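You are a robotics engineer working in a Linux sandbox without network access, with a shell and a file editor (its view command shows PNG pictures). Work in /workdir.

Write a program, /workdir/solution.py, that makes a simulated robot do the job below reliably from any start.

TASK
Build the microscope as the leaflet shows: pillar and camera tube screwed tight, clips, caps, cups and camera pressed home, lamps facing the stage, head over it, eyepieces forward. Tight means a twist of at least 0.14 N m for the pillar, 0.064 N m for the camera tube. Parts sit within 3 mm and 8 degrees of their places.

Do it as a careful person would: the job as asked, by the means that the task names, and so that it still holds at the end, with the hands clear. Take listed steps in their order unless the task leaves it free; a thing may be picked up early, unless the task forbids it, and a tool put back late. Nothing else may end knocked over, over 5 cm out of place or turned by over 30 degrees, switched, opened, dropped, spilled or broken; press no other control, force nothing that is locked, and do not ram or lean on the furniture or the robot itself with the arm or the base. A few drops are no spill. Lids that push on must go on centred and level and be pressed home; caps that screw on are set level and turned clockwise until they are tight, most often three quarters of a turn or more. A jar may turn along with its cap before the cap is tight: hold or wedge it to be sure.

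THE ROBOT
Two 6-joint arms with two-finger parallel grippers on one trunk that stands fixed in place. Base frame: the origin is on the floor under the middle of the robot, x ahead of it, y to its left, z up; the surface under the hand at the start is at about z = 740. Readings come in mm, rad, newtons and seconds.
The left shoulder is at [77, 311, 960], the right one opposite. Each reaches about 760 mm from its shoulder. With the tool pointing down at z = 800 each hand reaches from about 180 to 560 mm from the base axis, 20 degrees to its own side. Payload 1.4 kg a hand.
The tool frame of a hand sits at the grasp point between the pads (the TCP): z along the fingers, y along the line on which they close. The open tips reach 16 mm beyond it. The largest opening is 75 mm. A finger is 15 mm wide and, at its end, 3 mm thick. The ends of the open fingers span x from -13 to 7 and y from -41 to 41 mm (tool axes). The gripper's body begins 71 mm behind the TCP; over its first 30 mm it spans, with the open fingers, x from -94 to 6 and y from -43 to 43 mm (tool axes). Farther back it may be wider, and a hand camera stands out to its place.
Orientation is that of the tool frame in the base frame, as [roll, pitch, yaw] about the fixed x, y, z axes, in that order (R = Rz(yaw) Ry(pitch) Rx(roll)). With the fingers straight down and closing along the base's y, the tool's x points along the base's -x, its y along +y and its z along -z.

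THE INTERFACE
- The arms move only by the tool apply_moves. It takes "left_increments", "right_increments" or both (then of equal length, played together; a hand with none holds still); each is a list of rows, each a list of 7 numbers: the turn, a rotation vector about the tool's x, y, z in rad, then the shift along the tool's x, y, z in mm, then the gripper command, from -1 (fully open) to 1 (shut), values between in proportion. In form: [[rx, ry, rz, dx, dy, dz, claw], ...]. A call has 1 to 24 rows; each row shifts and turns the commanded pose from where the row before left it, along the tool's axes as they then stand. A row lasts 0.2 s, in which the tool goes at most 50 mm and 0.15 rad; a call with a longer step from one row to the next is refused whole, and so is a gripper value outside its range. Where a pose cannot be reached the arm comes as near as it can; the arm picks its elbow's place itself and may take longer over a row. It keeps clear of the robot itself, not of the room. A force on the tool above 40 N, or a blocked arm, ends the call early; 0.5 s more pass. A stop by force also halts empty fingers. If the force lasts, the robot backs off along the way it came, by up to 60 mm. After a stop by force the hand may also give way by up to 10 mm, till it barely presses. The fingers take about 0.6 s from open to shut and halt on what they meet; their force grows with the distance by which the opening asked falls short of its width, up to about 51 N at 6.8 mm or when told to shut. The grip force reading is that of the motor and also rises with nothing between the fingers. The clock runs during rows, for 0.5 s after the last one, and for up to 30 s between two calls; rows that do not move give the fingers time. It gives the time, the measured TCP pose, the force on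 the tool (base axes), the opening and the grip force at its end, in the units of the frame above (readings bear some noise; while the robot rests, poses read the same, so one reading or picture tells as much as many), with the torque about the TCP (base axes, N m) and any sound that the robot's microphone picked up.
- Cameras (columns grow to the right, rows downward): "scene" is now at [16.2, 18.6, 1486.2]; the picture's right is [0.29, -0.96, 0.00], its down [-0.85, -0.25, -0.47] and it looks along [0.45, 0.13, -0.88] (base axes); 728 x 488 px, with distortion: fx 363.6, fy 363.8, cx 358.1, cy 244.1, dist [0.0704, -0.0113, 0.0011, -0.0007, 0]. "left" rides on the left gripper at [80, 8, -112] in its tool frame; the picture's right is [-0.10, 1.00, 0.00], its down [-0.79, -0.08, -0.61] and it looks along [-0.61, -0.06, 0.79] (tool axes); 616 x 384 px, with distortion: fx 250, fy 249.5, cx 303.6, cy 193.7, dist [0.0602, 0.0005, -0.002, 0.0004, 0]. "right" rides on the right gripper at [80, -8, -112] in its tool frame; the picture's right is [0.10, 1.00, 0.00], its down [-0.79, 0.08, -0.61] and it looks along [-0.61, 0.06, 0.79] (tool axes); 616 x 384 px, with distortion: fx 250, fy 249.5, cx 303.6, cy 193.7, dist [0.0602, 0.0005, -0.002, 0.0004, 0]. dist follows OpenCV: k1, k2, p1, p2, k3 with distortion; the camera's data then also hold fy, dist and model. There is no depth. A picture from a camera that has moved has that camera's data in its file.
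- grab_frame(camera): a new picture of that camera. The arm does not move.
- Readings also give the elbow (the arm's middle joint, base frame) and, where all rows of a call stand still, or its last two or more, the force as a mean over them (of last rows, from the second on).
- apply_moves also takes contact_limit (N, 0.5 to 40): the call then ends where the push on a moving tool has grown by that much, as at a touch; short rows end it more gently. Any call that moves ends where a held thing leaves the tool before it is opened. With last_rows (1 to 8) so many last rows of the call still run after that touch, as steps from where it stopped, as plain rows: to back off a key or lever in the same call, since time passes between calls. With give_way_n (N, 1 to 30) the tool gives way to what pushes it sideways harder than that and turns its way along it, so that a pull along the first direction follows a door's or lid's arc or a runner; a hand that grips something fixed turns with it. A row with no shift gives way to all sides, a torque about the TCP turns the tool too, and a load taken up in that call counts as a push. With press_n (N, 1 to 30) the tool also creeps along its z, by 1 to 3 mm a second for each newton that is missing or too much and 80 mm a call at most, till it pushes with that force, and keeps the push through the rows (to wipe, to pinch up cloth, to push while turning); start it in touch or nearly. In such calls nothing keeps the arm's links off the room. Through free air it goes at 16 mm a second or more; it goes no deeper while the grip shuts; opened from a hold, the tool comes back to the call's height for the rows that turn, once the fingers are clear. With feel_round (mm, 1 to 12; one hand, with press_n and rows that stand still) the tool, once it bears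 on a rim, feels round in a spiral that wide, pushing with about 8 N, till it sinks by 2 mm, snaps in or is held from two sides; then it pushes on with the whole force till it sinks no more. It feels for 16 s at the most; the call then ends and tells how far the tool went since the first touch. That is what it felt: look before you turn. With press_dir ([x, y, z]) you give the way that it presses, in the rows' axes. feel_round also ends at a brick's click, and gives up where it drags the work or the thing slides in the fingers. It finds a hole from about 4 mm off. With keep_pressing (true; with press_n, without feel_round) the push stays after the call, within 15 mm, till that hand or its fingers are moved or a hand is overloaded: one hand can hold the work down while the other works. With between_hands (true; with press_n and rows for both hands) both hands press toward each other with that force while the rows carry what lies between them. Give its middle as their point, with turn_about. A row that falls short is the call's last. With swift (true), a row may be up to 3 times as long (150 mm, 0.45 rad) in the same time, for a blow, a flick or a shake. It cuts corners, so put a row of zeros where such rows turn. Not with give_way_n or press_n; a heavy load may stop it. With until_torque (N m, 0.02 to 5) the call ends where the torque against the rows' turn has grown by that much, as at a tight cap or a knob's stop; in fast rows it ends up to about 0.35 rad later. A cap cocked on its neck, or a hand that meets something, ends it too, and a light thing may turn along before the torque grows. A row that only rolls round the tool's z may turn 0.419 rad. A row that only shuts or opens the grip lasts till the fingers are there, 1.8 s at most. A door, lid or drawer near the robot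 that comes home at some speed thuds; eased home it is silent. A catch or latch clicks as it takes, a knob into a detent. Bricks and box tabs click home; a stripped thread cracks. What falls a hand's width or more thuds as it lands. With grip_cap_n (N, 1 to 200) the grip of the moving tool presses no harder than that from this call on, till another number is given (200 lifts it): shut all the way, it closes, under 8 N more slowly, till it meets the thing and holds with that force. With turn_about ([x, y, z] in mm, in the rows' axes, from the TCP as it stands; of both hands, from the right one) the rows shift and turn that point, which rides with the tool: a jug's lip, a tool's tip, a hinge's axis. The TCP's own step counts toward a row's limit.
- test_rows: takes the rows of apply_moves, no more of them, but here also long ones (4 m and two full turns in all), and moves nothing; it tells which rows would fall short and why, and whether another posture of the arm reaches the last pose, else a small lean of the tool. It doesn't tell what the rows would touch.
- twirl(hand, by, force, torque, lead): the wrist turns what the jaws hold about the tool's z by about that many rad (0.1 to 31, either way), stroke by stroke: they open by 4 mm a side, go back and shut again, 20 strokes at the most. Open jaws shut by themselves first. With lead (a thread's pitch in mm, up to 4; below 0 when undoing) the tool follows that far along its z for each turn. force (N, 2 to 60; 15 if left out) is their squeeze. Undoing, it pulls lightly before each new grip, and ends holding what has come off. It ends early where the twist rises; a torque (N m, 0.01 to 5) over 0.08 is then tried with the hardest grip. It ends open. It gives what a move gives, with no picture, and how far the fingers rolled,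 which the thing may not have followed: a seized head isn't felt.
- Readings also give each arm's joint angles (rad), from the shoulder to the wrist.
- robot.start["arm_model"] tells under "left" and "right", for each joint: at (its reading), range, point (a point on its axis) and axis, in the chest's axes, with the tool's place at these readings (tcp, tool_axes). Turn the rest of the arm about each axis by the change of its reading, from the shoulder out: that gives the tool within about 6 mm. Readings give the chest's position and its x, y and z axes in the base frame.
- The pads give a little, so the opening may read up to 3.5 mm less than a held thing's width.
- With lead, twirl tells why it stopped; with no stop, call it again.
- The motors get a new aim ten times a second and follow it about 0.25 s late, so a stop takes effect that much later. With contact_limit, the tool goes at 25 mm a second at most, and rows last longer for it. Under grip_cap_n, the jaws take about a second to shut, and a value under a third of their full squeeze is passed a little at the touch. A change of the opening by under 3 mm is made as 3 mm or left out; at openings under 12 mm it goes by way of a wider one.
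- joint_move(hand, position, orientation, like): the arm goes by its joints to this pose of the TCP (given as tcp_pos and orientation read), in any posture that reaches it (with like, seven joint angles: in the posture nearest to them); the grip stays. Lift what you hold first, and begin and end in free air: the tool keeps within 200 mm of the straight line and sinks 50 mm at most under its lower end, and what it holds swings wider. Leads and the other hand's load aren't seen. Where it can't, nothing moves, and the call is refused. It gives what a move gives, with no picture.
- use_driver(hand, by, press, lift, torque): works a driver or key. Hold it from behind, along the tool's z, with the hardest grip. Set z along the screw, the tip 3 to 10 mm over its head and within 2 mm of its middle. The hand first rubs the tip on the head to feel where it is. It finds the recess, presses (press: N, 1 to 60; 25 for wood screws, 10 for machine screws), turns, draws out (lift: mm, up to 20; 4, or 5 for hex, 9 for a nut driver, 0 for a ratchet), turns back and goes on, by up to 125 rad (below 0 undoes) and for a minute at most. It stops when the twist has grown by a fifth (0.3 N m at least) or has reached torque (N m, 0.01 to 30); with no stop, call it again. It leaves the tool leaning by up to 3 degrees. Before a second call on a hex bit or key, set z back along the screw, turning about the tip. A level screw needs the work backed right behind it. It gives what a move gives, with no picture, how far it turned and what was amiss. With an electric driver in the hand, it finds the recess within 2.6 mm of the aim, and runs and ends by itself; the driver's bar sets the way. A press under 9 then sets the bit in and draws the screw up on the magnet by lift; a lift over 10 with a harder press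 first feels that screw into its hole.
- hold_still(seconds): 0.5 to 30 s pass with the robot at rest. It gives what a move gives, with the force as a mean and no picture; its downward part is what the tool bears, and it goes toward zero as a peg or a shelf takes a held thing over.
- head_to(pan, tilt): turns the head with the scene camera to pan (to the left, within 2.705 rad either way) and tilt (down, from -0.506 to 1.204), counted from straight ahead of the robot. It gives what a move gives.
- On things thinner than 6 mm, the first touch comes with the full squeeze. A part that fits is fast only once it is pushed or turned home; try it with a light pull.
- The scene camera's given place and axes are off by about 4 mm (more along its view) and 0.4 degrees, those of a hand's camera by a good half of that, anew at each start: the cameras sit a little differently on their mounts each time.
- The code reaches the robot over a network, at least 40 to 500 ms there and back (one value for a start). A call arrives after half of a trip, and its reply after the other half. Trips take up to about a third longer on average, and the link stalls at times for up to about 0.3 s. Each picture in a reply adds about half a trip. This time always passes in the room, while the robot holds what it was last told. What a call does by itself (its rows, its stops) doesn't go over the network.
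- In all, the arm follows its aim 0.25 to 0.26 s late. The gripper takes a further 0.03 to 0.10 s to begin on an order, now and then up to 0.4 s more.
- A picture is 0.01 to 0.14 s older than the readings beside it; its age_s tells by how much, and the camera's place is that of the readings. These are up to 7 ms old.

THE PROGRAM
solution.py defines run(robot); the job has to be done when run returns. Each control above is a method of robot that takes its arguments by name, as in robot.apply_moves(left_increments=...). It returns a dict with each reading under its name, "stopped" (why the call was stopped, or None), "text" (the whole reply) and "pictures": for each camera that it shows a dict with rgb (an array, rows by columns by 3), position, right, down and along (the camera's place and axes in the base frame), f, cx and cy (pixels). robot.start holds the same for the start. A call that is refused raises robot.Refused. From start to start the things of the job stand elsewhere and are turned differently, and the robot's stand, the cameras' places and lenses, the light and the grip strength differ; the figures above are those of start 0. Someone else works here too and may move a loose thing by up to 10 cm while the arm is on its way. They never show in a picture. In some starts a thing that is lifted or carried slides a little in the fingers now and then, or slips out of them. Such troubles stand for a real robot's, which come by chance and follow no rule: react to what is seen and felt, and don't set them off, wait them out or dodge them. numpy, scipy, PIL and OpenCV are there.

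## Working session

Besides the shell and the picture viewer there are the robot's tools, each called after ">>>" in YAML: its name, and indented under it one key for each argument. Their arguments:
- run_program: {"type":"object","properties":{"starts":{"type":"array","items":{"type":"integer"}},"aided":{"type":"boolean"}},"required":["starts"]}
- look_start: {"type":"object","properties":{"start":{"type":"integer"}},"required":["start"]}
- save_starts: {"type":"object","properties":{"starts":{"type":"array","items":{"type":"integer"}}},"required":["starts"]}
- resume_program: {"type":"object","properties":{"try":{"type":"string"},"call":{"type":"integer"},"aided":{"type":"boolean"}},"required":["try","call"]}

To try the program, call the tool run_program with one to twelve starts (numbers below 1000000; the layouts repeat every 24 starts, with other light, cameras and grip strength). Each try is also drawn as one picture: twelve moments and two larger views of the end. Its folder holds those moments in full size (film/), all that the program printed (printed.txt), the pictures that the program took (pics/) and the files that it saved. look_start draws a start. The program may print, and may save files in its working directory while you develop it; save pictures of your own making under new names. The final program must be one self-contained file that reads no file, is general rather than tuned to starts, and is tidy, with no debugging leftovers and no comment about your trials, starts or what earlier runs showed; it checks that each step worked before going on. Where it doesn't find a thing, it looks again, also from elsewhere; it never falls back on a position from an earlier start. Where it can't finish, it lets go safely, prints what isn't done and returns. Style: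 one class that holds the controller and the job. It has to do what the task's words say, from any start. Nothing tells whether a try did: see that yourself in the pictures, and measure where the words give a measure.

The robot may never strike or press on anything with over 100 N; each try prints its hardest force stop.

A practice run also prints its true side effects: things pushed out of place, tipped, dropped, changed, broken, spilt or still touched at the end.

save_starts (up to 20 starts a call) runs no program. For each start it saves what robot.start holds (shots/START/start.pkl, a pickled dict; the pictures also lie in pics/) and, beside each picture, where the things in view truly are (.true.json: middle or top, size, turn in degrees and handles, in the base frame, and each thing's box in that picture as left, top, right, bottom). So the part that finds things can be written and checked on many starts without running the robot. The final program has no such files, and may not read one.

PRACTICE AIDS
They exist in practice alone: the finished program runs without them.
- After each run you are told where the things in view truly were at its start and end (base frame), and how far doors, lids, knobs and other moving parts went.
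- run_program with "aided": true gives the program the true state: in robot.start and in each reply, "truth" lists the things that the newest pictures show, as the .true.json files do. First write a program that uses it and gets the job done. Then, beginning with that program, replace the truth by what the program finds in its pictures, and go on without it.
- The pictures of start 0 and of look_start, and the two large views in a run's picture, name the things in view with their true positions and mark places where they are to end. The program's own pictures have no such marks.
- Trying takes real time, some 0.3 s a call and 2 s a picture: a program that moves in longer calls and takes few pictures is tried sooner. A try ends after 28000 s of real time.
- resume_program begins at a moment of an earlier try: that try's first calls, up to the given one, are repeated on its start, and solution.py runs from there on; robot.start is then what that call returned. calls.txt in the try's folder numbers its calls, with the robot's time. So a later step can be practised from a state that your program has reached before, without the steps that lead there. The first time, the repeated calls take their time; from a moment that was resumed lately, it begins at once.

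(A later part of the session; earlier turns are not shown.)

```bash
cd /workdir; cat src/m_job.py | sed -n 1,420p
```

```text
    # ------------------------------------------------------------ taking and leaving parts

    def grasp(self, part, leg, squeeze=None):
        """Takes a part with a leg's grip, after a close look at it and at what lies round it."""
        belief, hand, width = self.belief, leg.hand, min(leg.width + leg.spare, 75)
        self.park(OTHER[hand])
        self.narrow(hand, width)
        self.tried = belief.pose(part) @ leg.take
        self.go(hand, belief.pose(part) @ leg.take @ frame(-35 * Z))
        self.open(hand, width)
        self.review(hand, part)
        for back in (29, 22, 14, 6, 0):
            tool, space = belief.pose(part) @ leg.take, Space(belief, hand)
            tight = back and min(space.clearance(space.postures(tool @ frame(min(8 - back, -4) * Z)), width)) < 5.5
            if back == 14 and not tight:
                self.slide(hand, tool @ frame(-back * Z))
            elif tight or back < 14:
                tolerance = 1.5 if tight else 2.5 if back else 1.0 if part.shape.radius < 32 or part.kind in ("plate", "lamp") else 2.0
                miss = self.settle(hand, tool @ frame(-back * Z), None, tool[:3, 2] if back > 6 else None, tolerance)
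                if np.linalg.norm(miss[:3]) > 5 + 0.5 * back:
                    raise Trouble(f"something is in the way at the {part.kind}")
            if back == 14:
                self.review(hand, part, wide=False)
        corners = apply(belief.pose(hand), CORNERS)
        if part.kind == "clip" and apply(tool, CORNERS)[:, 2].min() < TABLE + 2:
            self.dip(hand, corners[corners[:, 2].argmin()], Z, max(corners[:, 2].min() - TABLE + 0.5, 0.1))
        width = self.shut(hand, squeeze or SQUEEZE.get(part.kind, 50))
        self.note("grasp", part.kind, miss, width, leg.width)
        if not -4.5 - 10 * (part.kind == "cup") < width - leg.width < 3:
            self.let_go(hand, leg.width + leg.spare - width)
            if part.seat is None:
                self.lose(part)
            raise Trouble(f"the {part.kind} is not in the grip")

    def hold(self, part, leg):
        """From now on a part rides with the hand whose fingers have shut on it and lined it up."""
        belief, hand = self.belief, leg.hand
        belief.hand_over(part, hand)
        part.pose = turned(part.pose, swing(part.pose[:3, :3] @ leg.grip[:3, 1], Y), apply(part.pose, leg.point))
        part.pose = shifted(part.pose, -apply(part.pose, leg.point)[1] * Y)
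        part.pinched, self.gripped = leg.point, belief.width[hand]
        belief.loosen(part, belief.in_grip(part, (0.6, 20, 0.6), (20, 2, 20)))
        slopes = both(belief.pose(hand)).T @ belief.between(part, hand, apply(belief.pose(part), leg.point))
        belief.constrain(slopes[[1, 3, 5]], np.zeros(3), np.array([0.3, 0.012, 0.012]))
        belief.loosen(part, belief.in_grip(part, 0, 0, 5))

    def pick_up(self, part, leg):
        self.grasp(part, leg)
        self.hold(part, leg)
        self.slide(leg.hand, shifted(self.belief.pose(leg.hand), leg.start.out))
        self.check_hold(part)

    def check_hold(self, part, *others, wide=False):
        """Sees that a part is still in the hand and how it sits there, and that these other things have not moved."""
        hand = part.holder
        share = self.review(hand, part, *others, wide=wide)
        self.note("held", share, self.belief.width[hand])
        if self.belief.width[hand] < 0.5 * self.gripped:
            raise Trouble(f"the {part.kind} has slipped out")

    def let_go(self, hand, spare):
        """Opens the fingers and draws them back."""
        self.open(hand, self.belief.width[hand] + spare + 1)
        self.back_off(hand, 35)

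    def set_down(self, part, goal):
        belief, hand = self.belief, part.holder
        self.go(hand, shifted(goal, (22 + 12 * self.heavy(hand)) * Z) @ inverse(part.pose))
        self.check_hold(part, wide=True)
        self.slide(hand, shifted(goal, 5 * Z) @ inverse(part.pose))
        self.settle(hand, shifted(goal, 3 * Z) @ inverse(part.pose), tolerance=2)
        low = apply(belief.pose(part), part.shape.cloud)
        low = low[low[:, 2].argmin()]
        self.dip(hand, low, Z, low[2] - apply(goal, part.shape.cloud)[:, 2].min() + 0.5)
        pose = belief.pose(part)
        self.note("down", difference(pose, goal))
        belief.hand_over(part, None)
        belief.pin(part, frame([*pose[:2, 3], goal[2, 3]], goal[:3, :3]), np.zeros((6, 6)))
        belief.loosen(part, doubt((2.5, 2.5, 0.4), (1.5, 1.5, 5)))
        self.let_go(hand, 8 + 11 * (part.kind == "cup"))
        self.review(hand, part, wide=False)

    def put_aside(self, part, *clear):
        """Lays a held part on a free place of the mat, well away from the points to keep clear."""
        belief = self.belief
        goal = best_goal(belief, part, table_stops(belief, part, clear))[2]
        if goal is not None:
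            return self.set_down(part, goal)
        goal = best_goal(belief, part, last_resorts(belief, part))[2]
        if goal is None:
            raise Trouble(f"there is no place to lay the {part.kind} down")
        self.set_down(part, goal)
        self.lose(part)
        raise Trouble(f"the {part.kind} could not be laid down flat")

    def make_room(self, part, things):
        """Moves the first of these things that a hand can take away from a part. Tells whether there was one."""
        spot = apply(self.belief.pose(part), part.shape.middle)
        for thing in things:
            _, legs = plan(self.belief, thing, table_stops(self.belief, thing, [spot]))
            self.note("room", thing.kind, len(legs))
            if legs:
                self.pick_up(thing, legs[0])
                self.put_aside(thing, spot)
                return True
        return False

    # ------------------------------------------------------------ putting parts in

    def home(self, seat):
        return self.belief.pose(seat.parent) @ seat.pose

    def tip(self, part):
        return apply(self.belief.pose(part), part.shape.low[2] * Z)

    def offset(self, part, seat):
        """Where a part's lower end is against where it is when home, in the seat's axes."""
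        return apply(inverse(self.home(seat)), self.tip(part)) - part.shape.low[2] * Z

    def yaw(self, part, seat, folds=None):
        """By how much a part is turned from the way it has to face in its seat."""
        axes, folds = (inverse(self.home(seat)) @ self.belief.pose(part))[:3, :3], folds or (4 if part.kind == "camera" else 1)
        return wrap(folds * math.atan2(axes[1, 0] - axes[0, 1], axes[0, 0] + axes[1, 1])) / folds

    def tool_for(self, part, seat, offset, yaw=None):
        """The tool's pose that puts a held part square to its seat, by this offset in the seat's axes from home."""
        yaw = self.yaw(part, seat, 1) if yaw is None else yaw
        return self.home(seat) @ frame(offset, spin(2, yaw)) @ inverse(part.pose)

    def watch(self, part, seat, eyes, slides=True):
        """Sees with these cameras how a held part stands to its seat."""
        views, seen = [], []
        for eye in eyes:
            seen.append(self.look(eye, seat.parent, but=part)[seat.parent])
            views.append(self.view)
        if slides and views:
            self.check_grip(part, views)
        shares = [self.fit(part, None, view) for view in views]
        views and self.note("watch", shares, seen, self.offset(part, seat), self.spy_on(part))
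        if max((share for share in seen if share is not None), default=1) < 0.3:
            raise Trouble(f"the {seat.parent.kind} is not seen where it was")

    def witness(self, hand, seat):
        """Brings the other hand's camera to see a seat's mouth from the side. Gives the cameras that see it."""
        home = self.home(seat)
        mouth, axis = apply(home, (SHAPES[seat.kind].low[2] + seat.entry) * Z), home[:3, 2]
        sight = unit(mouth - apply(self.belief.pose(hand), [80, 0, -112]))
        avoid = [sight, axis] + [unit(sight - sight @ axis * axis)] * (seat.kind in ("clip", "lamp"))
        targets = [mouth + up * axis + 6 * side for up in (1, 8, 16) for side in (X, Y, -X, -Y)]
        return [hand] if self.vantage(OTHER[hand], targets, 160, (15, 50), avoid) is None else [hand, OTHER[hand]]

    def poise(self, part, seat, spot, yaw):
        """Holds a part where a dip of the shoulder takes it to this spot at its seat's mouth."""
        hand, home = part.holder, self.home(seat)
        fall = self.fall(hand, self.tip(part))
        offset = np.append(spot, seat.entry) + 3.2 * (fall @ home[:3, :3]) / (fall @ home[:3, 2])
        miss = self.settle(hand, self.tool_for(part, seat, offset, yaw), apply(home, offset + part.shape.low[2] * Z),
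                           unit(fall), 0.55 * seat.catch)
        self.note("poised", spot, miss)
        if np.linalg.norm(miss[:3]) > 5 + seat.catch:
            raise Trouble(f"something is in the way of the {part.kind}")

    def push(self, part, seat, forces):
        """Pushes a held part toward its seat with one force after another. Gives how far it still is from home."""
        tool = self.tool_for(part, seat, self.offset(part, seat) * Z)
        self.bear(part.holder, [tool] * len(forces), self.tip(part), -np.outer(forces, self.home(seat)[:3, 2]))
        self.note("push", max(forces), self.offset(part, seat), np.array(self.reply[part.holder + "_wrist_force"]))
        return self.offset(part, seat)[2]

    def enter(self, part, seat, yaw):
        """Brings a held part into the mouth of its seat, trying spot after spot round where it is seen. Gives its yaw."""
        hand, axis, misses = part.holder, self.home(seat)[:3, 2], np.zeros((0, 2))
        self.tried, swings = self.tool_for(part, seat, 0 * Z, yaw), seat.on not in ("base", "pillar")
        self.go(hand, self.tool_for(part, seat, (seat.entry + 14 + 14 * self.heavy(hand)) * Z, yaw))
        self.check_hold(part, seat.parent)
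        eyes = self.witness(hand, seat)
        if self.heavy(hand):
            self.watch(part, seat, eyes)
            self.settle(hand, self.tool_for(part, seat, (seat.entry + 17) * Z, yaw), tolerance=3)
        self.slide(hand, self.tool_for(part, seat, (seat.entry + 7) * Z, yaw), 4)
        self.snapped = False
        for count in range(9):
            before = self.offset(part, seat)
            self.watch(part, seat, eyes if count % 2 == 0 or part.kind == "clip" else eyes[:swings])
            if part.kind in SWIVELS and abs(wrap(self.yaw(part, seat) - yaw)) > 12 * DEG:
                yaw = self.yaw(part, seat)
            misses += (self.offset(part, seat) - before)[:2] * (not swings)
            self.poise(part, seat, likeliest(misses, seat.catch), yaw)
            self.dip(hand, self.tip(part), axis, self.offset(part, seat)[2] - seat.entry + min(seat.free, 2.8))
            landed = self.offset(part, seat)[:2]
            self.note("dipped", seat.entry, self.offset(part, seat))
            if seat.drop:
                self.watch(part, seat, eyes, slides=False)
                if count > 1 or np.linalg.norm(self.offset(part, seat)[:2]) < 0.8:
                    return yaw
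            else:
                misses = np.vstack([misses, landed])
                if self.push(part, seat, [1, 2, 3, 3]) < seat.entry - 0.55 * seat.free and self.is_in(part, seat, eyes):
                    return yaw
                self.push(part, seat, [1, 0])
            self.dip(hand, self.tip(part), axis, self.offset(part, seat)[2] - seat.entry - 3)
            self.unsettle(seat.parent, 1.0)
        raise Trouble(f"the {part.kind} does not go in")

    def is_in(self, part, seat, eyes):
        """Sees whether a held part that has sunk has gone into its seat rather than beside it."""
        self.unsettle(seat.parent, 1.0)
        self.watch(part, seat, eyes, slides=False)
        *aside, height = self.offset(part, seat)
        return self.snapped or (-3 < height < seat.entry - 0.4 * seat.free and math.hypot(*aside) < 1.2 + (seat.free + seat.catch) / 2)

    def lower(self, part, seat, yaw):
        """Slides a held part down to its seat, pushing harder while it sticks. Gives how far it still is from home."""
        height, force = self.offset(part, seat)[2], 2.0
        while height > (1.2 if force < 6 else 2.5) and force < 15:
            heights = np.linspace(height, max(height - 30, -0.5), 3 + int(min(height, 30) / 5))
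            path = [self.tool_for(part, seat, h * Z, yaw) for h in heights]
            self.bear(part.holder, path, self.tip(part), -force * self.home(seat)[:3, 2])
            height, before = self.offset(part, seat)[2], height
            force += 3 if height > (before + heights[-1]) / 2 else 0
            self.note("lowered", force, self.offset(part, seat), np.array(self.reply[part.holder + "_wrist_force"]))
        self.push(part, seat, [force, force + 1, force + 1])
        return self.push(part, seat, [force / 2, 0])

    def press(self, seat, push):
        """Has a hand push harder and harder till a part is heard to snap into its seat, in short spells so that the soft
        arm does not count as blocked. Push takes a list of forces, and gives how far from home the part then seems to be."""
        for force in (6, 9, 12, 15, 18, 21, 24):
            pulse = np.minimum(force, [8, 4 + force / 2, force, force, force, 4 + force / 2, 8])
            try:
                if self.snapped or push(pulse) < -4:
                    break
            except Trouble:
                if "blocked" not in str(self.reply["stopped"]):
                    break
        with contextlib.suppress(Trouble):
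            push([4, 2, 0])
        seat.fast = self.snapped

    def touch(self, part, seat):
        """Brings a hand's fingertips to just over a seated part's top. Gives the hand, its pose on the top, and that point."""
        belief, found = self.belief, best_stamp(self.belief, part)
        if found is None:
            raise Trouble(f"no hand can press the {part.kind} home")
        (hand, touch), (height, width), axis = found, TOPS[part.kind], self.home(seat)[:3, 2]
        self.note("stamp", hand, angle(touch[:3, 2], -Z) / DEG)
        self.park(OTHER[hand])
        self.narrow(hand, width)
        self.tried = belief.pose(part) @ touch
        self.go(hand, belief.pose(part) @ frame(12 * Z) @ touch)
        self.open(hand, width)
        self.review(hand, part, wide=False)
        top, tool = apply(belief.pose(part), height * Z), belief.pose(part) @ touch
        self.settle(hand, shifted(tool, 2.5 * axis), top + 2.5 * axis, axis, 0.9 + bool(seat.drop))
        return hand, tool, top

    def bed(self, part, seat):
        """Rubs a disc round with the fingertips till it lies flat, since it may have come to lie on the rim of its recess."""
        for leeway in (1, 1.3, 1.6):
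            hand, tool, top = self.touch(part, seat)
            inward = math.atan2(*(self.home(seat)[:2, 3] - self.belief.pose(part)[:2, 3])[::-1])
            circle = spin(2, inward + np.repeat(np.arange(9), 2) * math.pi / 4) @ [2.5, 0, -3]
            forces = np.vstack([-np.outer([1, 2, 3, 3], Z), circle, -np.outer([3, 2, 0], Z)])
            self.bear(hand, [tool] * len(forces), top, forces)
            self.note("rubbed", difference(self.belief.pose(hand), tool))
            self.withdraw(hand, 30 * Z, 30 * unit(Z - self.belief.pose(hand)[:3, 2]))
            self.seat_down(part, seat, 0)
            self.confirm(part, seat, hand)
            seat.fast = np.linalg.norm(self.offset(part, seat)) < 1.2 * leeway and angle(part.pose[:3, 2], Z) < 1.7 * DEG * leeway
            if seat.fast:
                return self.seat_down(part, seat, 0)
        raise Trouble(f"the {part.kind} does not lie flat in its recess")

    def stamp(self, part, seat):
        """Presses a part that sits loosely on its seat home with the fingertips."""
        belief, axis, (hand, tool, top) = self.belief, self.home(seat)[:3, 2], self.touch(part, seat)

        def push(forces):
            self.bear(hand, [tool] * len(forces), top, -np.outer(forces, axis))
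            self.note("stamped", max(forces), difference(belief.pose(hand), tool), np.array(self.reply[hand + "_wrist_force"]))
            return difference(belief.pose(hand), tool)[:3] @ axis + 3

        self.snapped = False
        push([1, 2, 3])
        self.press(seat, push)
        self.withdraw(hand, 30 * axis, 30 * unit(axis - belief.pose(hand)[:3, 2]))
        self.seat_down(part, seat, 0 if seat.fast else self.offset(part, seat)[2])
        self.confirm(part, seat, hand)
        if not seat.fast:
            raise Trouble(f"the {part.kind} has not snapped in")

    def seat_down(self, part, seat, height):
        """From now on a part rides with its seat's bearer, this far from home; all that bears it may have swivelled."""
        pose = seat.pose @ frame(height * Z, spin(2, self.yaw(part, seat, 1) * (part.kind not in ROUND)))
        part.holder, part.seat, seat.part = seat.parent, seat, part
        rise = 0.4 if seat.fast else 0.7 if height == 0 else 1.5
        aside, lean = (1.2, 2) if seat.drop and not seat.fast else (0.4, seat.lean)
        self.belief.pin(part, pose, doubt((aside, aside, rise), (lean, lean, 3 * (part.kind not in ROUND))))
        self.unsettle(seat.parent, 1.5)

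    def unsettle(self, part, degrees, yaw=0.0):
        """Allows that a seated part has turned about its axis by about this angle, and those that bear it a little."""
        if part.kind in SWIVELS:
            part.pose, span = about_z(part.pose, yaw), self.belief.span(part)
            self.belief.covariance[span, span] += doubt(0.15, (0.3 * part.seat.lean, 0.3 * part.seat.lean, degrees))
        if part.seat:
            self.unsettle(part.seat.parent, min(degrees, 2))

    def confirm(self, part, seat, hand):
        """Sees how a part sits in its seat. If it has slid off or fallen, it counts as loose again."""
        belief, sights, axes = self.belief, [], both(self.home(seat))
        perched, swivels = seat.entry < 12 and not seat.fast, part.kind in SWIVELS
        guesses = [(axes @ doubt((1, 1, 4), (3, 3, 10 * swivels)) @ axes.T, 0.12)] + [(doubt((5, 5, 8), 15), 0.2)] * perched
        while True:
            share = self.look(hand, seat.parent, part)[part]
            if share is not None and share < 0.55:
                if (swivels and self.retrace(part, np.arange(-6, 7) * 9 * DEG)) or (not seat.fast and self.refit(part, guesses, 0.55)):
                    share = self.fit(part)
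            *aside, height = self.offset(part, seat)
            tilt = angle(part.pose[:3, 2], seat.pose[:3, 2])
            self.note("confirm", part.kind, share, self.offset(part, seat), "tilt", tilt / DEG, "yaw", self.yaw(part, seat) / DEG)
            gone = (share or 0) < 0.4 and perched and lacks(belief, hand, self.view.picture, part)
            if gone or (perched and (math.hypot(*aside) > 3.5 or tilt > 10 * DEG)):
                belief.hand_over(part, None)
                seat.part, part.seat, part.turns = None, None, 0.0
                if gone:
                    self.lose(part)
                raise Trouble(f"the {part.kind} does not sit in its place")
            if (share or 0) > 0.4 or len(sights) == 2:
                return
            sights.append(self.vantage(hand, apply(belief.pose(part), part.shape.middle), 160, (25, 70), sights))
            if sights[-1] is None:
                return

    def bring(self, part, seat):
        """Takes a loose part to its seat, by way of the table where the grip has to change, and puts it in."""
        belief = self.belief
        for _ in range(7):
            cost, legs = plan(belief, part, seat_stops(belief, part, seat))
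            self.note("plan", part.kind, cost, [(leg.hand, np.degrees(angle((leg.goal @ leg.grip)[:3, 2], -Z))) for leg in legs])
            near, upon = neighbours(belief, part)
            if self.make_room(part, upon) or self.present(part, seat, min(cost - 3, 12)) or (not legs and self.make_room(part, near)):
                continue
            if not legs:
                raise Trouble(f"no hand reaches the {part.kind} and its seat")
            leg = legs[0]
            self.pick_up(part, leg)
            _, stop, goal = best_goal(belief, part, seat_stops(belief, part, seat) if leg.end.seated else [leg.end])
            if stop is None:
                belief.failed.append(leg.goal @ leg.grip)
                self.put_aside(part)
            elif stop.seated:
                break
            else:
                self.set_down(part, goal)
        else:
            raise Trouble(f"the {part.kind} cannot be taken the right way")
        self.finish(part, seat, self.enter(part, seat, rotvec(inverse(self.home(seat)) @ goal)[2]))

    def finish(self, part, seat, yaw):
        """Takes a held part that has entered its seat as far in as it goes, and leaves it there."""
        hand, height = part.holder, 1.5 * (seat.fit == "press")
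        with contextlib.suppress(Trouble):
            self.park(OTHER[hand])
            if seat.fit == "press":
                self.press(seat, lambda forces: self.push(part, seat, forces))
            elif seat.fit == "screw":
                height = SCREWS[part.kind].turns * SCREWS[part.kind].lead
                self.push(part, seat, [4, 4, 2, 0])
            elif not seat.drop:
                height = self.lower(part, seat, yaw)
        self.seat_down(part, seat, 0 if seat.fast or (seat.fit is None and height < 2.5) else height)
        self.let_go(hand, 7)
        seat.fast = seat.fit == "press" and self.snapped
        self.confirm(part, seat, hand)

    # ------------------------------------------------------------ turning parts in their seats

    def take_to_turn(self, part, turns, squeeze=None):
        """Grips a seated part for turning it and its bearer by these angles. Gives the leg and the share of them that it can do."""
        found = best_stroke(self.belief, part, np.array(turns))
        if found is None:
            raise Trouble(f"no hand can turn the {part.kind}")
        leg, share = found
        self.note("stroke", part.kind, leg.hand, np.degrees(turns), share, angle((self.belief.pose(part) @ leg.take)[:3, 2], -Z) / DEG, leg.point)
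        self.grasp(part, leg, squeeze)
        return found

    @staticmethod
    def arc(tool, pivot, yaw):
        shares = np.linspace(0, 1, math.ceil(abs(yaw) / 0.125) + 2)
        return [turned(tool, share * yaw * pivot[:3, 2], pivot[:3, 3]) for share in shares]

    def dragged(self, hand, bearer, stroke):
        """Sees by how much a part that swivels has turned along with a stroke."""
        pose = bearer.pose
        self.unsettle(bearer, 3)
        self.shoot(hand)
        self.retrace(bearer, np.linspace(0, stroke, int(abs(stroke) / (9 * DEG)) + 2)[1:])
        self.look(hand, bearer)
        self.note("dragged", rotvec(inverse(pose) @ bearer.pose)[2] / DEG)
        return abs(rotvec(inverse(pose) @ bearer.pose)[2])

    def screw(self, part, seat):
        """Turns a part clockwise, stroke by stroke, till the pads slip on it or its bearer turns along with it,
        at a twist well above the one asked for."""
        belief, thread, firm = self.belief, SCREWS[part.kind], 0
        leg, share = self.take_to_turn(part, (-200 * DEG, 0), thread.squeeze)
        hand, start, pivot = leg.hand, belief.pose(part) @ leg.take, belief.pose(part) @ frame(leg.point[2] * Z)
        centre = pivot[:3, 3]
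        while True:
            stroke = -min(share * 200 * DEG, max((thread.turns - 0.1 - part.turns) * 2 * math.pi, thread.last))
            arc, twists = self.arc(belief.pose(hand), pivot, stroke), []
            for half in (arc[:len(arc) // 2], arc[len(arc) // 2:]):
                self.bear(hand, [belief.pose(hand), *half, half[-1], half[-1]], pivot[:3, 3], -thread.press * pivot[:3, 2])
                twists.append(-self.twist(hand, pivot))
            self.bear(hand, [belief.pose(hand)] * 2, pivot[:3, 3], np.zeros(3))
            self.open(hand, leg.width + max(leg.spare, 10))
            part.turns -= stroke / (2 * math.pi)
            part.pose = seat.pose @ frame(max(thread.turns - part.turns, 0) * thread.lead * Z)
```

```bash
cd /workdir; cat src/m_job.py | sed -n 421,601p
```

```text
            dragged = self.dragged(hand, seat.parent, stroke) if seat.parent.kind in SWIVELS else 0
            firm = firm + 1 if np.mean(twists) > thread.twist else 0
            self.note("twist", twists, part.turns, self.spy(hand))
            seat.fast = (dragged > 15 * DEG or firm >= thread.strokes) and part.turns > 0.7 * thread.turns
            if seat.fast or dragged > 15 * DEG or part.turns > thread.turns + 2.5:
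                break
            pivot = belief.pose(part) @ frame(leg.point[2] * Z)
            tool = shifted(start, pivot[:3, 3] - centre)
            self.follow(hand, [self.reading(hand, pose) for pose in self.arc(tool, pivot, stroke)[::3][::-1]], 45)
            self.settle(hand, tool, tolerance=2)
            self.shut(hand, thread.squeeze)
        self.seat_down(part, seat, 0 if seat.fast else 2)
        self.let_go(hand, 0)
        self.confirm(part, seat, hand)
        if not seat.fast:
            raise Trouble(f"the {part.kind} does not get tight")

    def askew(self, part, goal=0.0):
        """By how much a seated part has to turn to get the goal's yaw, and the arm under a head to stand over the stage."""
        bearer = part.seat.parent
        return np.array([wrap(goal - self.yaw(part, part.seat)), -self.yaw(bearer, bearer.seat) if part.kind == "head" else 0])

    def swivel(self, part, goal=0.0, leeway=1.0):
        """Turns a seated part till it has the goal's yaw. The head takes the arm that bears it along to its place."""
        belief, seat = self.belief, part.seat
        allowed = np.array([ASKEW[part.kind], ASKEW["arm"]])
        for count in range(8):
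            turns = self.askew(part, goal)
            if (np.abs(turns) < allowed * max(leeway, 0.75 + 0.2 * count) + 0.15 * abs(goal)).all():
                return
            leg, share = self.take_to_turn(part, turns)
            hand, self.snapped = leg.hand, True
            self.steer(part, hand, self.askew(part, goal) if share == 1 else share * turns, 0.4 * allowed)
            self.let_go(hand, leg.spare)
            seat.fast = seat.fast and self.snapped
            self.confirm(part, seat, hand)
            if seat.fit == "press" and not seat.fast:
                self.stamp(part, seat)
        raise Trouble(f"the {part.kind} does not face the right way")

    def steer(self, part, hand, turns, allowed):
        """Turns a seated part that a hand grips, and its bearer, by these angles."""
        belief, tool, axis = self.belief, self.belief.pose(hand), self.belief.pose(part)[:3, 2]
        origin, pivot = belief.pose(part)[:3, 3], belief.pose(part.holder)[:3, 3]
        inside, done, aim = apply(inverse(tool), origin), np.zeros(2), np.zeros(2)
        for _ in range(4):
            aim += turns - done
            shares = np.linspace(0, 1, math.ceil(np.abs((aim - done) * [1, 3]).max() / 0.125) + 2)
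            path = [swung(belief, part, done + share * (aim - done)) @ tool for share in (*shares, 1)]
            self.bear(hand, path, apply(belief.pose(hand), inside), -(3 if part.seat.fit else 0.5) * axis)
            radii = [(point - pivot) * [1, 1, 0] for point in (origin, apply(belief.pose(hand), inside))]
            done[1] = swing(*radii)[2] if turns[1] else 0
            done[0] = rotvec(belief.pose(hand) @ inverse(tool)) @ axis - done[1]
            self.note("swivel", np.degrees(turns), np.degrees(done), self.twist(hand, belief.pose(part)))
            if (np.abs(turns - done) < allowed).all():
                break
        self.bear(hand, [belief.pose(hand)] * 2, origin, np.zeros(3))
        self.unsettle(part, 2 + abs(done[0]) / DEG / 15, done[0])
        self.unsettle(part.holder, 1, done[1])

    def present(self, part, seat, most):
        """Turns the head for the time being, if that brings the cost of filling a seat on it under the most allowed."""
        belief, head = self.belief, self.belief.of("head")[0]
        pose = head.pose
        for yaw in np.array([30, -30, 60, -60]) * DEG if most > 4 and seat.on in ("head", "tube", "eyepiece") else ():
            head.pose = about_z(head.seat.pose, yaw)
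            cost = plan(belief, part, seat_stops(belief, part, seat))[0]
            head.pose = pose
            if cost < most:
                self.swivel(head, yaw)
                return True
        return False

    # ------------------------------------------------------------ the job

    def recover(self):
        """Frees both hands after a step that has not worked."""
        belief = self.belief
        for hand in sorted(SIDE, key=lambda hand: belief.held(hand) is not None):
            part = belief.held(hand)
            if part and belief.width[hand] < 0.5 * self.gripped:
                self.lose(part)
            elif part:
                self.withdraw(hand, 25 * Z, 45 * Z)
                self.find_all()
                self.put_aside(part)
            if self.room(hand) < 10:
                self.let_go(hand, 8 * (self.claw[hand] == 1))
            self.park(hand)

    def find_all(self):
        """Looks for lost things that have not been searched for since they went missing."""
        for everywhere in (False, True, True):
            if any(thing.lost and thing not in self.missing and (everywhere or thing.clues) for thing in self.belief.things):
                self.search(everywhere)
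        self.missing = [thing for thing in self.belief.things if thing.lost]

    def fill(self, seat):
        """Gets one seat's part in, fast and facing the right way."""
        belief = self.belief
        self.find_all()
        if seat.part is None:
            if seat.parent.lost or all(part.lost or part.seat for part in belief.of(seat.kind)):
                self.search(True)
            parts = [part for part in belief.of(seat.kind) if not part.lost and part.seat is None]
            if seat.parent.lost or not parts:
                raise Trouble(f"the {seat.on if parts else seat.kind} is not found")
            self.bring(min(parts, key=lambda part: len(parts) > 1 and plan(belief, part, seat_stops(belief, part, seat))[0]), seat)
        if seat.fit is None and not seat.drop and self.offset(seat.part, seat)[2] > 2.5:
            self.hold(seat.part, self.take_to_turn(seat.part, (STEP, 0))[0])
            self.finish(seat.part, seat, None)
            raise Trouble(f"the {seat.kind} sticks on its way in")
        if seat.drop and not seat.fast:
            self.bed(seat.part, seat)
        if seat.fit == "press" and not seat.fast:
            self.stamp(seat.part, seat)
        if seat.fit == "screw" and not seat.fast:
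            self.screw(seat.part, seat)
        if seat.kind in SWIVELS:
            self.swivel(seat.part)

    def achieve(self, seat):
        """Tries to fill a seat, each time in another way. Gives what stood against it last, or None."""
        self.belief.failed.clear()
        for _ in range(8):
            self.tried = None
            try:
                return self.fill(seat)
            except self.setbacks as setback:
                self.note("TROUBLE", setback)
                reason = str(setback)
                self.belief.failed.append(NOWHERE if self.tried is None else self.tried)
            for _ in range(4):
                try:
                    self.recover()
                    break
                except self.setbacks as setback:
                    self.note("TROUBLE in recovery", setback)
        return reason

    def inspect(self):
        """Sees from both sides how the parts that swivel have come to stand."""
        belief = self.belief
        for part in belief.of(*SWIVELS):
            self.unsettle(part, 2)
        for hand in SIDE:
            self.park(OTHER[hand])
            for kind, rises in (("head", (40, 80)), ("lamp", (25, 50))):
                part = max(belief.of(kind), key=lambda part: SIDE[hand] * belief.pose(part)[1, 3])
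                if self.vantage(hand, apply(belief.pose(part), part.shape.middle), 220, rises) is not None:
                    self.look(hand)
        self.note("inspected", [(part.kind, self.yaw(part, part.seat) / DEG) for part in belief.of(*SWIVELS)])

    def build(self):
        """Does the leaflet's steps in their order, and squares up what they have turned."""
        belief, seats = self.belief, [seat for step in self.steps for seat in step]
        self.survey()
        for step in self.steps:
            for i, seat in enumerate(step):
                bearers = [thing for thing in belief.of(seat.on) if thing.seat or seat.on == "base"]
                if not bearers:
                    continue
                seat.parent = bearers[i % len(bearers)]
                reason = self.achieve(seat)
                if reason:
                    return print(f"Not done: the {seat.kind} and the steps after it, since {reason}.")
            if step[0].kind == "cup":
                with contextlib.suppress(*self.setbacks):
                    self.inspect()
            for seat in reversed(seats) if step[0].kind in ("tube", "cup") else ():
                if seat.part and seat.kind in SWIVELS and self.achieve(seat):
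                    print(f"Not done: the {seat.kind} does not face quite the right way.")
        with contextlib.suppress(*self.setbacks):
            self.recover()

    def note(self, *words):
        pass


def run(robot):
    Builder(robot).build()
```

```bash
cd /workdir; cat src/l_seeing.py
```

```text
    # ------------------------------------------------------------ looking

    def shoot(self, name):
        self.view = View(self.belief, name, Picture(self.robot.grab_frame(camera=name)["pictures"][name]))

    def look(self, name, *first, but=None):
        """Takes a picture and fits all that it shows: the base, these things, the rest. Gives each thing's share of found edges."""
        belief, held, shares = self.belief, self.belief.held(name), {}
        self.shoot(name)
        belief.distrust("scene", 0.06 * (name == "scene"))
        for finger in (0, 1) if name in SIDE and not held else ():
            self.fit(finger)
        if held in first:
            self.check_grip(held, [self.view])
        rest = sorted(belief.things, key=lambda thing: ("tray" in thing.kind, -thing.shape.radius))
        for thing in dict.fromkeys([*belief.of("base"), *first, *rest]):
            shares[thing] = None if thing is but or thing.kind == "leaflet" or belief.pose(thing)[2, 3] < 0 else self.fit(thing)
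            if shares[thing] is not None and shares[thing] < 0.4 and self.recapture(thing):
                shares[thing] = self.fit(thing)
        return shares

    def fit(self, thing, extra=None, view=None):
        view, squashed = view or self.view, thing in self.belief.of("cup") and self.belief.width.get(thing.holder, 75) < 30
        return None if squashed else self.belief.observe(view.name, view.picture, thing, extra=extra)

    def support(self, things, views, extra):
        """How many edges of these things the views show, if each may be off by a step of that covariance; and of how many."""
        fits = [fit for thing in things for view in views if (fit := self.fit(thing, extra, view))]
        return sum(count for _, count, _ in fits), sum(count / max(share, 0.01) for share, count, _ in fits)

    def recapture(self, thing):
        """Looks further afield for one of the big things when the last picture does not show it where it was."""
        belief, view, before = self.belief, self.view, thing.pose
        if thing.seat and thing.kind in ("arm", "head"):
            return self.retrace(thing, np.arange(-8, 9) * 9 * DEG)
        if thing.kind in HANDLES:
            return False
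        found = self.refit(thing, [(doubt((n, n, 0), (0, 0, 0.4 * n)) + doubt(2, 0.5), 0.2 + n / 300) for n in (10, 35)], 0.55)
        moved = np.linalg.norm(thing.pose[:3, 3] - before[:3, 3]) > 20
        if thing.kind != "base":
            return found
        belief.distrust(view.name)
        if view.name in SIDE:
            self.look("scene")
            self.view = view
        elif not found and (self.fit(thing) or 0) < 0.3 and lacks(belief, view.name, view.picture, thing):
            self.lose(thing)
        if moved or thing.lost:
            raise Trouble("the base has been moved")
        return True

    def refit(self, thing, guesses, least, views=None):
        """Moves a thing to where the last picture or these views show it, if one of these guesses at how far it may have
        moved (a covariance, and by how much more of its edges have to be found) leads to a better fit."""
        belief, pose, views, best = self.belief, thing.pose, views or [self.view], (0,)
        found, sought = self.support([thing], views, doubt(0, 0))
        for (wide, gain), view in itertools.product(guesses if sought else (), views):
            fit = self.fit(thing, wide, view)
            if fit:
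                belief.loosen(thing, doubt(0, 0), fit[2])
                count, total = self.support([thing], views, wide / 100)
                thing.pose, share = pose, count / max(total, 1)
                if share - gain > max(found / sought, least - gain, best[0]) and count > 0.3 * thing.shape.radius:
                    best = share - gain, wide, fit[2]
        if best[0]:
            self.note("MOVED", thing.kind, found / sought, best[0], best[2])
            belief.loosen(thing, best[1] / 2, best[2])
        return best[0] > 0

    def retrace(self, part, yaws):
        """Turns a seated part by the one of these angles at which the last picture shows it, with what it bears,
        clearly better than as it is. Tells whether there is such an angle."""
        pose, merits = part.pose, []
        for yaw in (0, *yaws):
            part.pose = about_z(pose, yaw)
            borne = [thing for thing in self.belief.things if thing.holder is part]
            found, sought = np.add(self.support([part], [self.view], doubt(1, (0.3, 0.3, 4))),
                                   self.support(borne, [self.view], doubt(1 + 0.05 * part.shape.radius, (0.3, 0.3, 4))))
            merits.append(found / (sought + 0.2 * part.shape.radius))
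            if merits[0] > 0.6:
                break
        part.pose, best = pose, np.argmax(merits)
        self.note("retrace", part.kind, merits[0], merits[best], (0, *yaws)[best] / DEG)
        if merits[best] > max(merits[0] + 0.15, 0.5):
            self.unsettle(part, 5, yaws[best - 1])
        elif merits[0] > 0.5:
            self.unsettle(part, 4)
        return merits[best] > 0.5

    def check_grip(self, part, views):
        """Follows a held part if these views show that it has slid or turned between the pads."""
        belief, small = self.belief, part.shape.radius < 45
        belief.loosen(part, belief.in_grip(part, (0.2, 0.05, 0.2), (0.25, 0.25 + 1.5 * (part.kind == "clip"), 0.25), 1))
        self.refit(part, [(belief.in_grip(part, (shift, 0.2, shift), (0.5, turn + 4 * small, 0.5), roll), gain)
                          for shift, turn, roll, gain in ((0.7, 6, 12, 0.07), (2, 4, 4, 0.1), (6, 12, 12, 0.15))], 0.55, views)

    def review(self, hand, *targets, wide=True):
        """Checks before a close move that the loose things still lie where they lay."""
        belief = self.belief
        for name in ("scene", hand) if wide else (hand,):
            shares = self.look(name, *targets * (name == hand))
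            self.note("review", name, [shares[thing] for thing in targets])
            for thing, share in shares.items():
                close = name == hand and thing in targets
                if thing.holder is not None or thing.kind == "base" or share is None or share > (0.5 if close else 0.35):
                    continue
                if close and self.refit(thing, [(doubt((6, 6, 0.5), (2, 2, 12)), 0.2), (doubt(6, 12), 0.25)], 0.55):
                    self.fit(thing)
                elif (close and share < 0.27 and len(belief.failed) < 3) or lacks(belief, name, self.view.picture, thing):
                    self.lose(thing)
                    if not belief.held(hand) or thing.shape.radius > 45:
                        raise Trouble(f"the {thing.kind} has been moved")
        return shares[targets[0]]

    def lose(self, thing):
        """From now on a thing has to be looked for, first where it was last."""
        thing.last = apply(self.belief.pose(thing), thing.shape.middle) * [1, 1, 0] + TABLE * Z
        thing.clues = [thing.last]
        self.belief.place(thing, NOWHERE)

    def vantage(self, hand, targets, distance, rises=(35, 90), avoid=()):
        """Brings a hand's camera to where it sees some points from about this far, across the lines of sight to avoid.

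        Gives its line of sight, or None if there is no such place."""
        belief, count, targets = self.belief, 6000, np.reshape(targets, (-1, 3))
        space, random = Space(belief, hand), self.random
        far, rise = distance * random.uniform(0.8, 1.9, count), random.uniform(*rises, count) * DEG
        sight = spin(2, random.uniform(-math.pi, math.pi, count)) @ spin(1, math.pi / 2 + rise)
        axes = sight @ spin(2, random.uniform(-math.pi, math.pi, count)) @ spin(1, random.uniform(9, 27, count) * DEG)
        eyes = targets.mean(0) - far[:, None] * sight[..., 2]
        postures = space.postures(frames(eyes - axes @ [80, 0, -112], axes))
        merit = -np.abs(np.log(far / distance)) * 3 - 0.15 * np.linalg.norm(postures - belief.posture(hand), axis=1)
        merit -= 2 * np.maximum(1.1 - postures[:, 2], 0)
        if len(avoid):
            merit -= 2.5 * ((sight[..., 2] @ np.transpose(avoid)) ** 2).max(1)
        order = np.argsort(-merit)
        order = order[space.slack(postures[order]) > 0.12]
        if len(order):
            order = order[np.minimum(*space.clearance(postures[order], belief.width[hand], self.load(hand))) > 22]
        scene = [solid for solid in belief.scene(OTHER[hand]) if solid[0].distance(apply(inverse(solid[1]), targets)).min() > 3]
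        for i in order[:60]:
            blocked = cast(scene, frame(eyes[i]), unit(targets - eyes[i]))[0] < np.linalg.norm(targets - eyes[i], axis=1) - 8
            merit[i] -= 4 * np.mean(blocked)
        for i in sorted(order[:60], key=lambda i: -merit[i])[:5]:
            if self.route(hand, postures[i]):
                self.travel(hand, postures[i])
                return sight[i, :, 2]
        return None

    def tour(self, views, spots, distance):
        """Adds a view of each hand's spots to the views, from a side that they do not yet show it from."""
        belief = self.belief
        belief.floor = TABLE + max([0] + [thing.shape.high[2] - thing.shape.low[2] + 10 for thing in belief.things if thing.lost])
        try:
            for hand in SIDE:
                for spot in spots[hand]:
                    sights = [spot - view.picture.read[:3, 3] for view in views]
                    known = [unit(sight) for sight in sights if np.linalg.norm(sight) < 1.5 * distance]
                    if self.vantage(hand, spot, distance, (45, 90), known) is not None:
                        self.look(hand)
                        views.append(self.view)
                self.park(hand)
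        finally:
            belief.floor = TABLE

    def sweep(self, views, things, *merits):
        """Places those of these things that are lost, the plainest first."""
        belief, arms = self.belief, self.belief.arms()
        for least in merits:
            lost = [thing for thing in things if thing.lost]
            for view in views if lost else ():
                view.prepare(belief)
            belief.recall(arms)
            for thing in lost:
                merit = find(belief, views, thing, least)
                self.note("find", thing.kind, least, merit, not thing.lost, thing.sure)

    def search(self, everywhere):
        """Looks for the lost things, from afar near their last places or everywhere, then closely where it is in doubt."""
        belief, lost = self.belief, [thing for thing in self.belief.things if thing.lost]
        for hand in SIDE:
            self.park(hand)
        self.look("scene")
        views, base = [self.view], belief.of("base")[0]
        self.sweep(views, belief.of("base", "wide tray", "small tray"), 0.6)
        spots = self.shared([clue for thing in lost for clue in thing.clues[:1] * 3])
        (near, right), (_, left) = belief.mat
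        for hand, edge in (("left", left - 150), ("right", right + 150)) if everywhere else ():
            middle = np.append(belief.mat.mean(0), TABLE) if base.lost else base.pose[:3, 3]
            inner = (edge + middle[1]) / 2 + 45 * SIDE[hand]
            grid = [(near + 370, inner), (near + 370, edge), (near + 110, edge), (near + 110, inner)]
            spots[hand] = [middle, middle + 30 * unit([-2, SIDE[hand], 0]), *(np.append(spot, TABLE) for spot in grid),
                           middle - 150 * X, middle]
        self.tour(views, spots, 280)
        self.look("scene")
        views[0] = self.view
        if everywhere:
            belief.mat = find_mat(self.view.picture, belief.camera("scene", self.view.picture)[0])[0]
        self.sweep(views, lost, 1.15, 0.95, 0.75)
        doubtful = [thing for thing in lost if thing.kind in HANDLES and (thing.lost or not thing.sure or thing.kind in ("clip", "lamp"))]
        self.tour(views, self.shared([clue for thing in doubtful for clue in thing.clues[:1 + thing.lost] * 2]), 150)
        for thing in doubtful:
            belief.place(thing, NOWHERE)
        self.sweep(views, lost, 1.15, 0.95, 0.75)

    @staticmethod
    def shared(spots):
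        """Shares spots out to the hands on whose side they lie."""
        return {hand: [spot for spot in spots if SIDE[hand] * spot[1] >= 0] for hand in SIDE}

    def survey(self):
        """Parks the arms and finds the mat and the leaflet."""
        belief = self.belief
        for hand in SIDE:
            self.follow(hand, [PARK])
        for _ in range(3):
            self.look("scene")
            picture = self.view.picture
            belief.mat, whole = find_mat(picture, picture.read)
            if whole:
                break
            sight = np.append(belief.mat.mean(0), TABLE) - picture.read[:3, 3]
            self.take(self.robot.head_to(pan=math.atan2(sight[1], sight[0]), tilt=min(angle(sight, Z) - math.pi / 2, 1.2)))
        belief.place(belief.of("leaflet")[0], find_leaflet(picture, picture.read, belief.mat))
```

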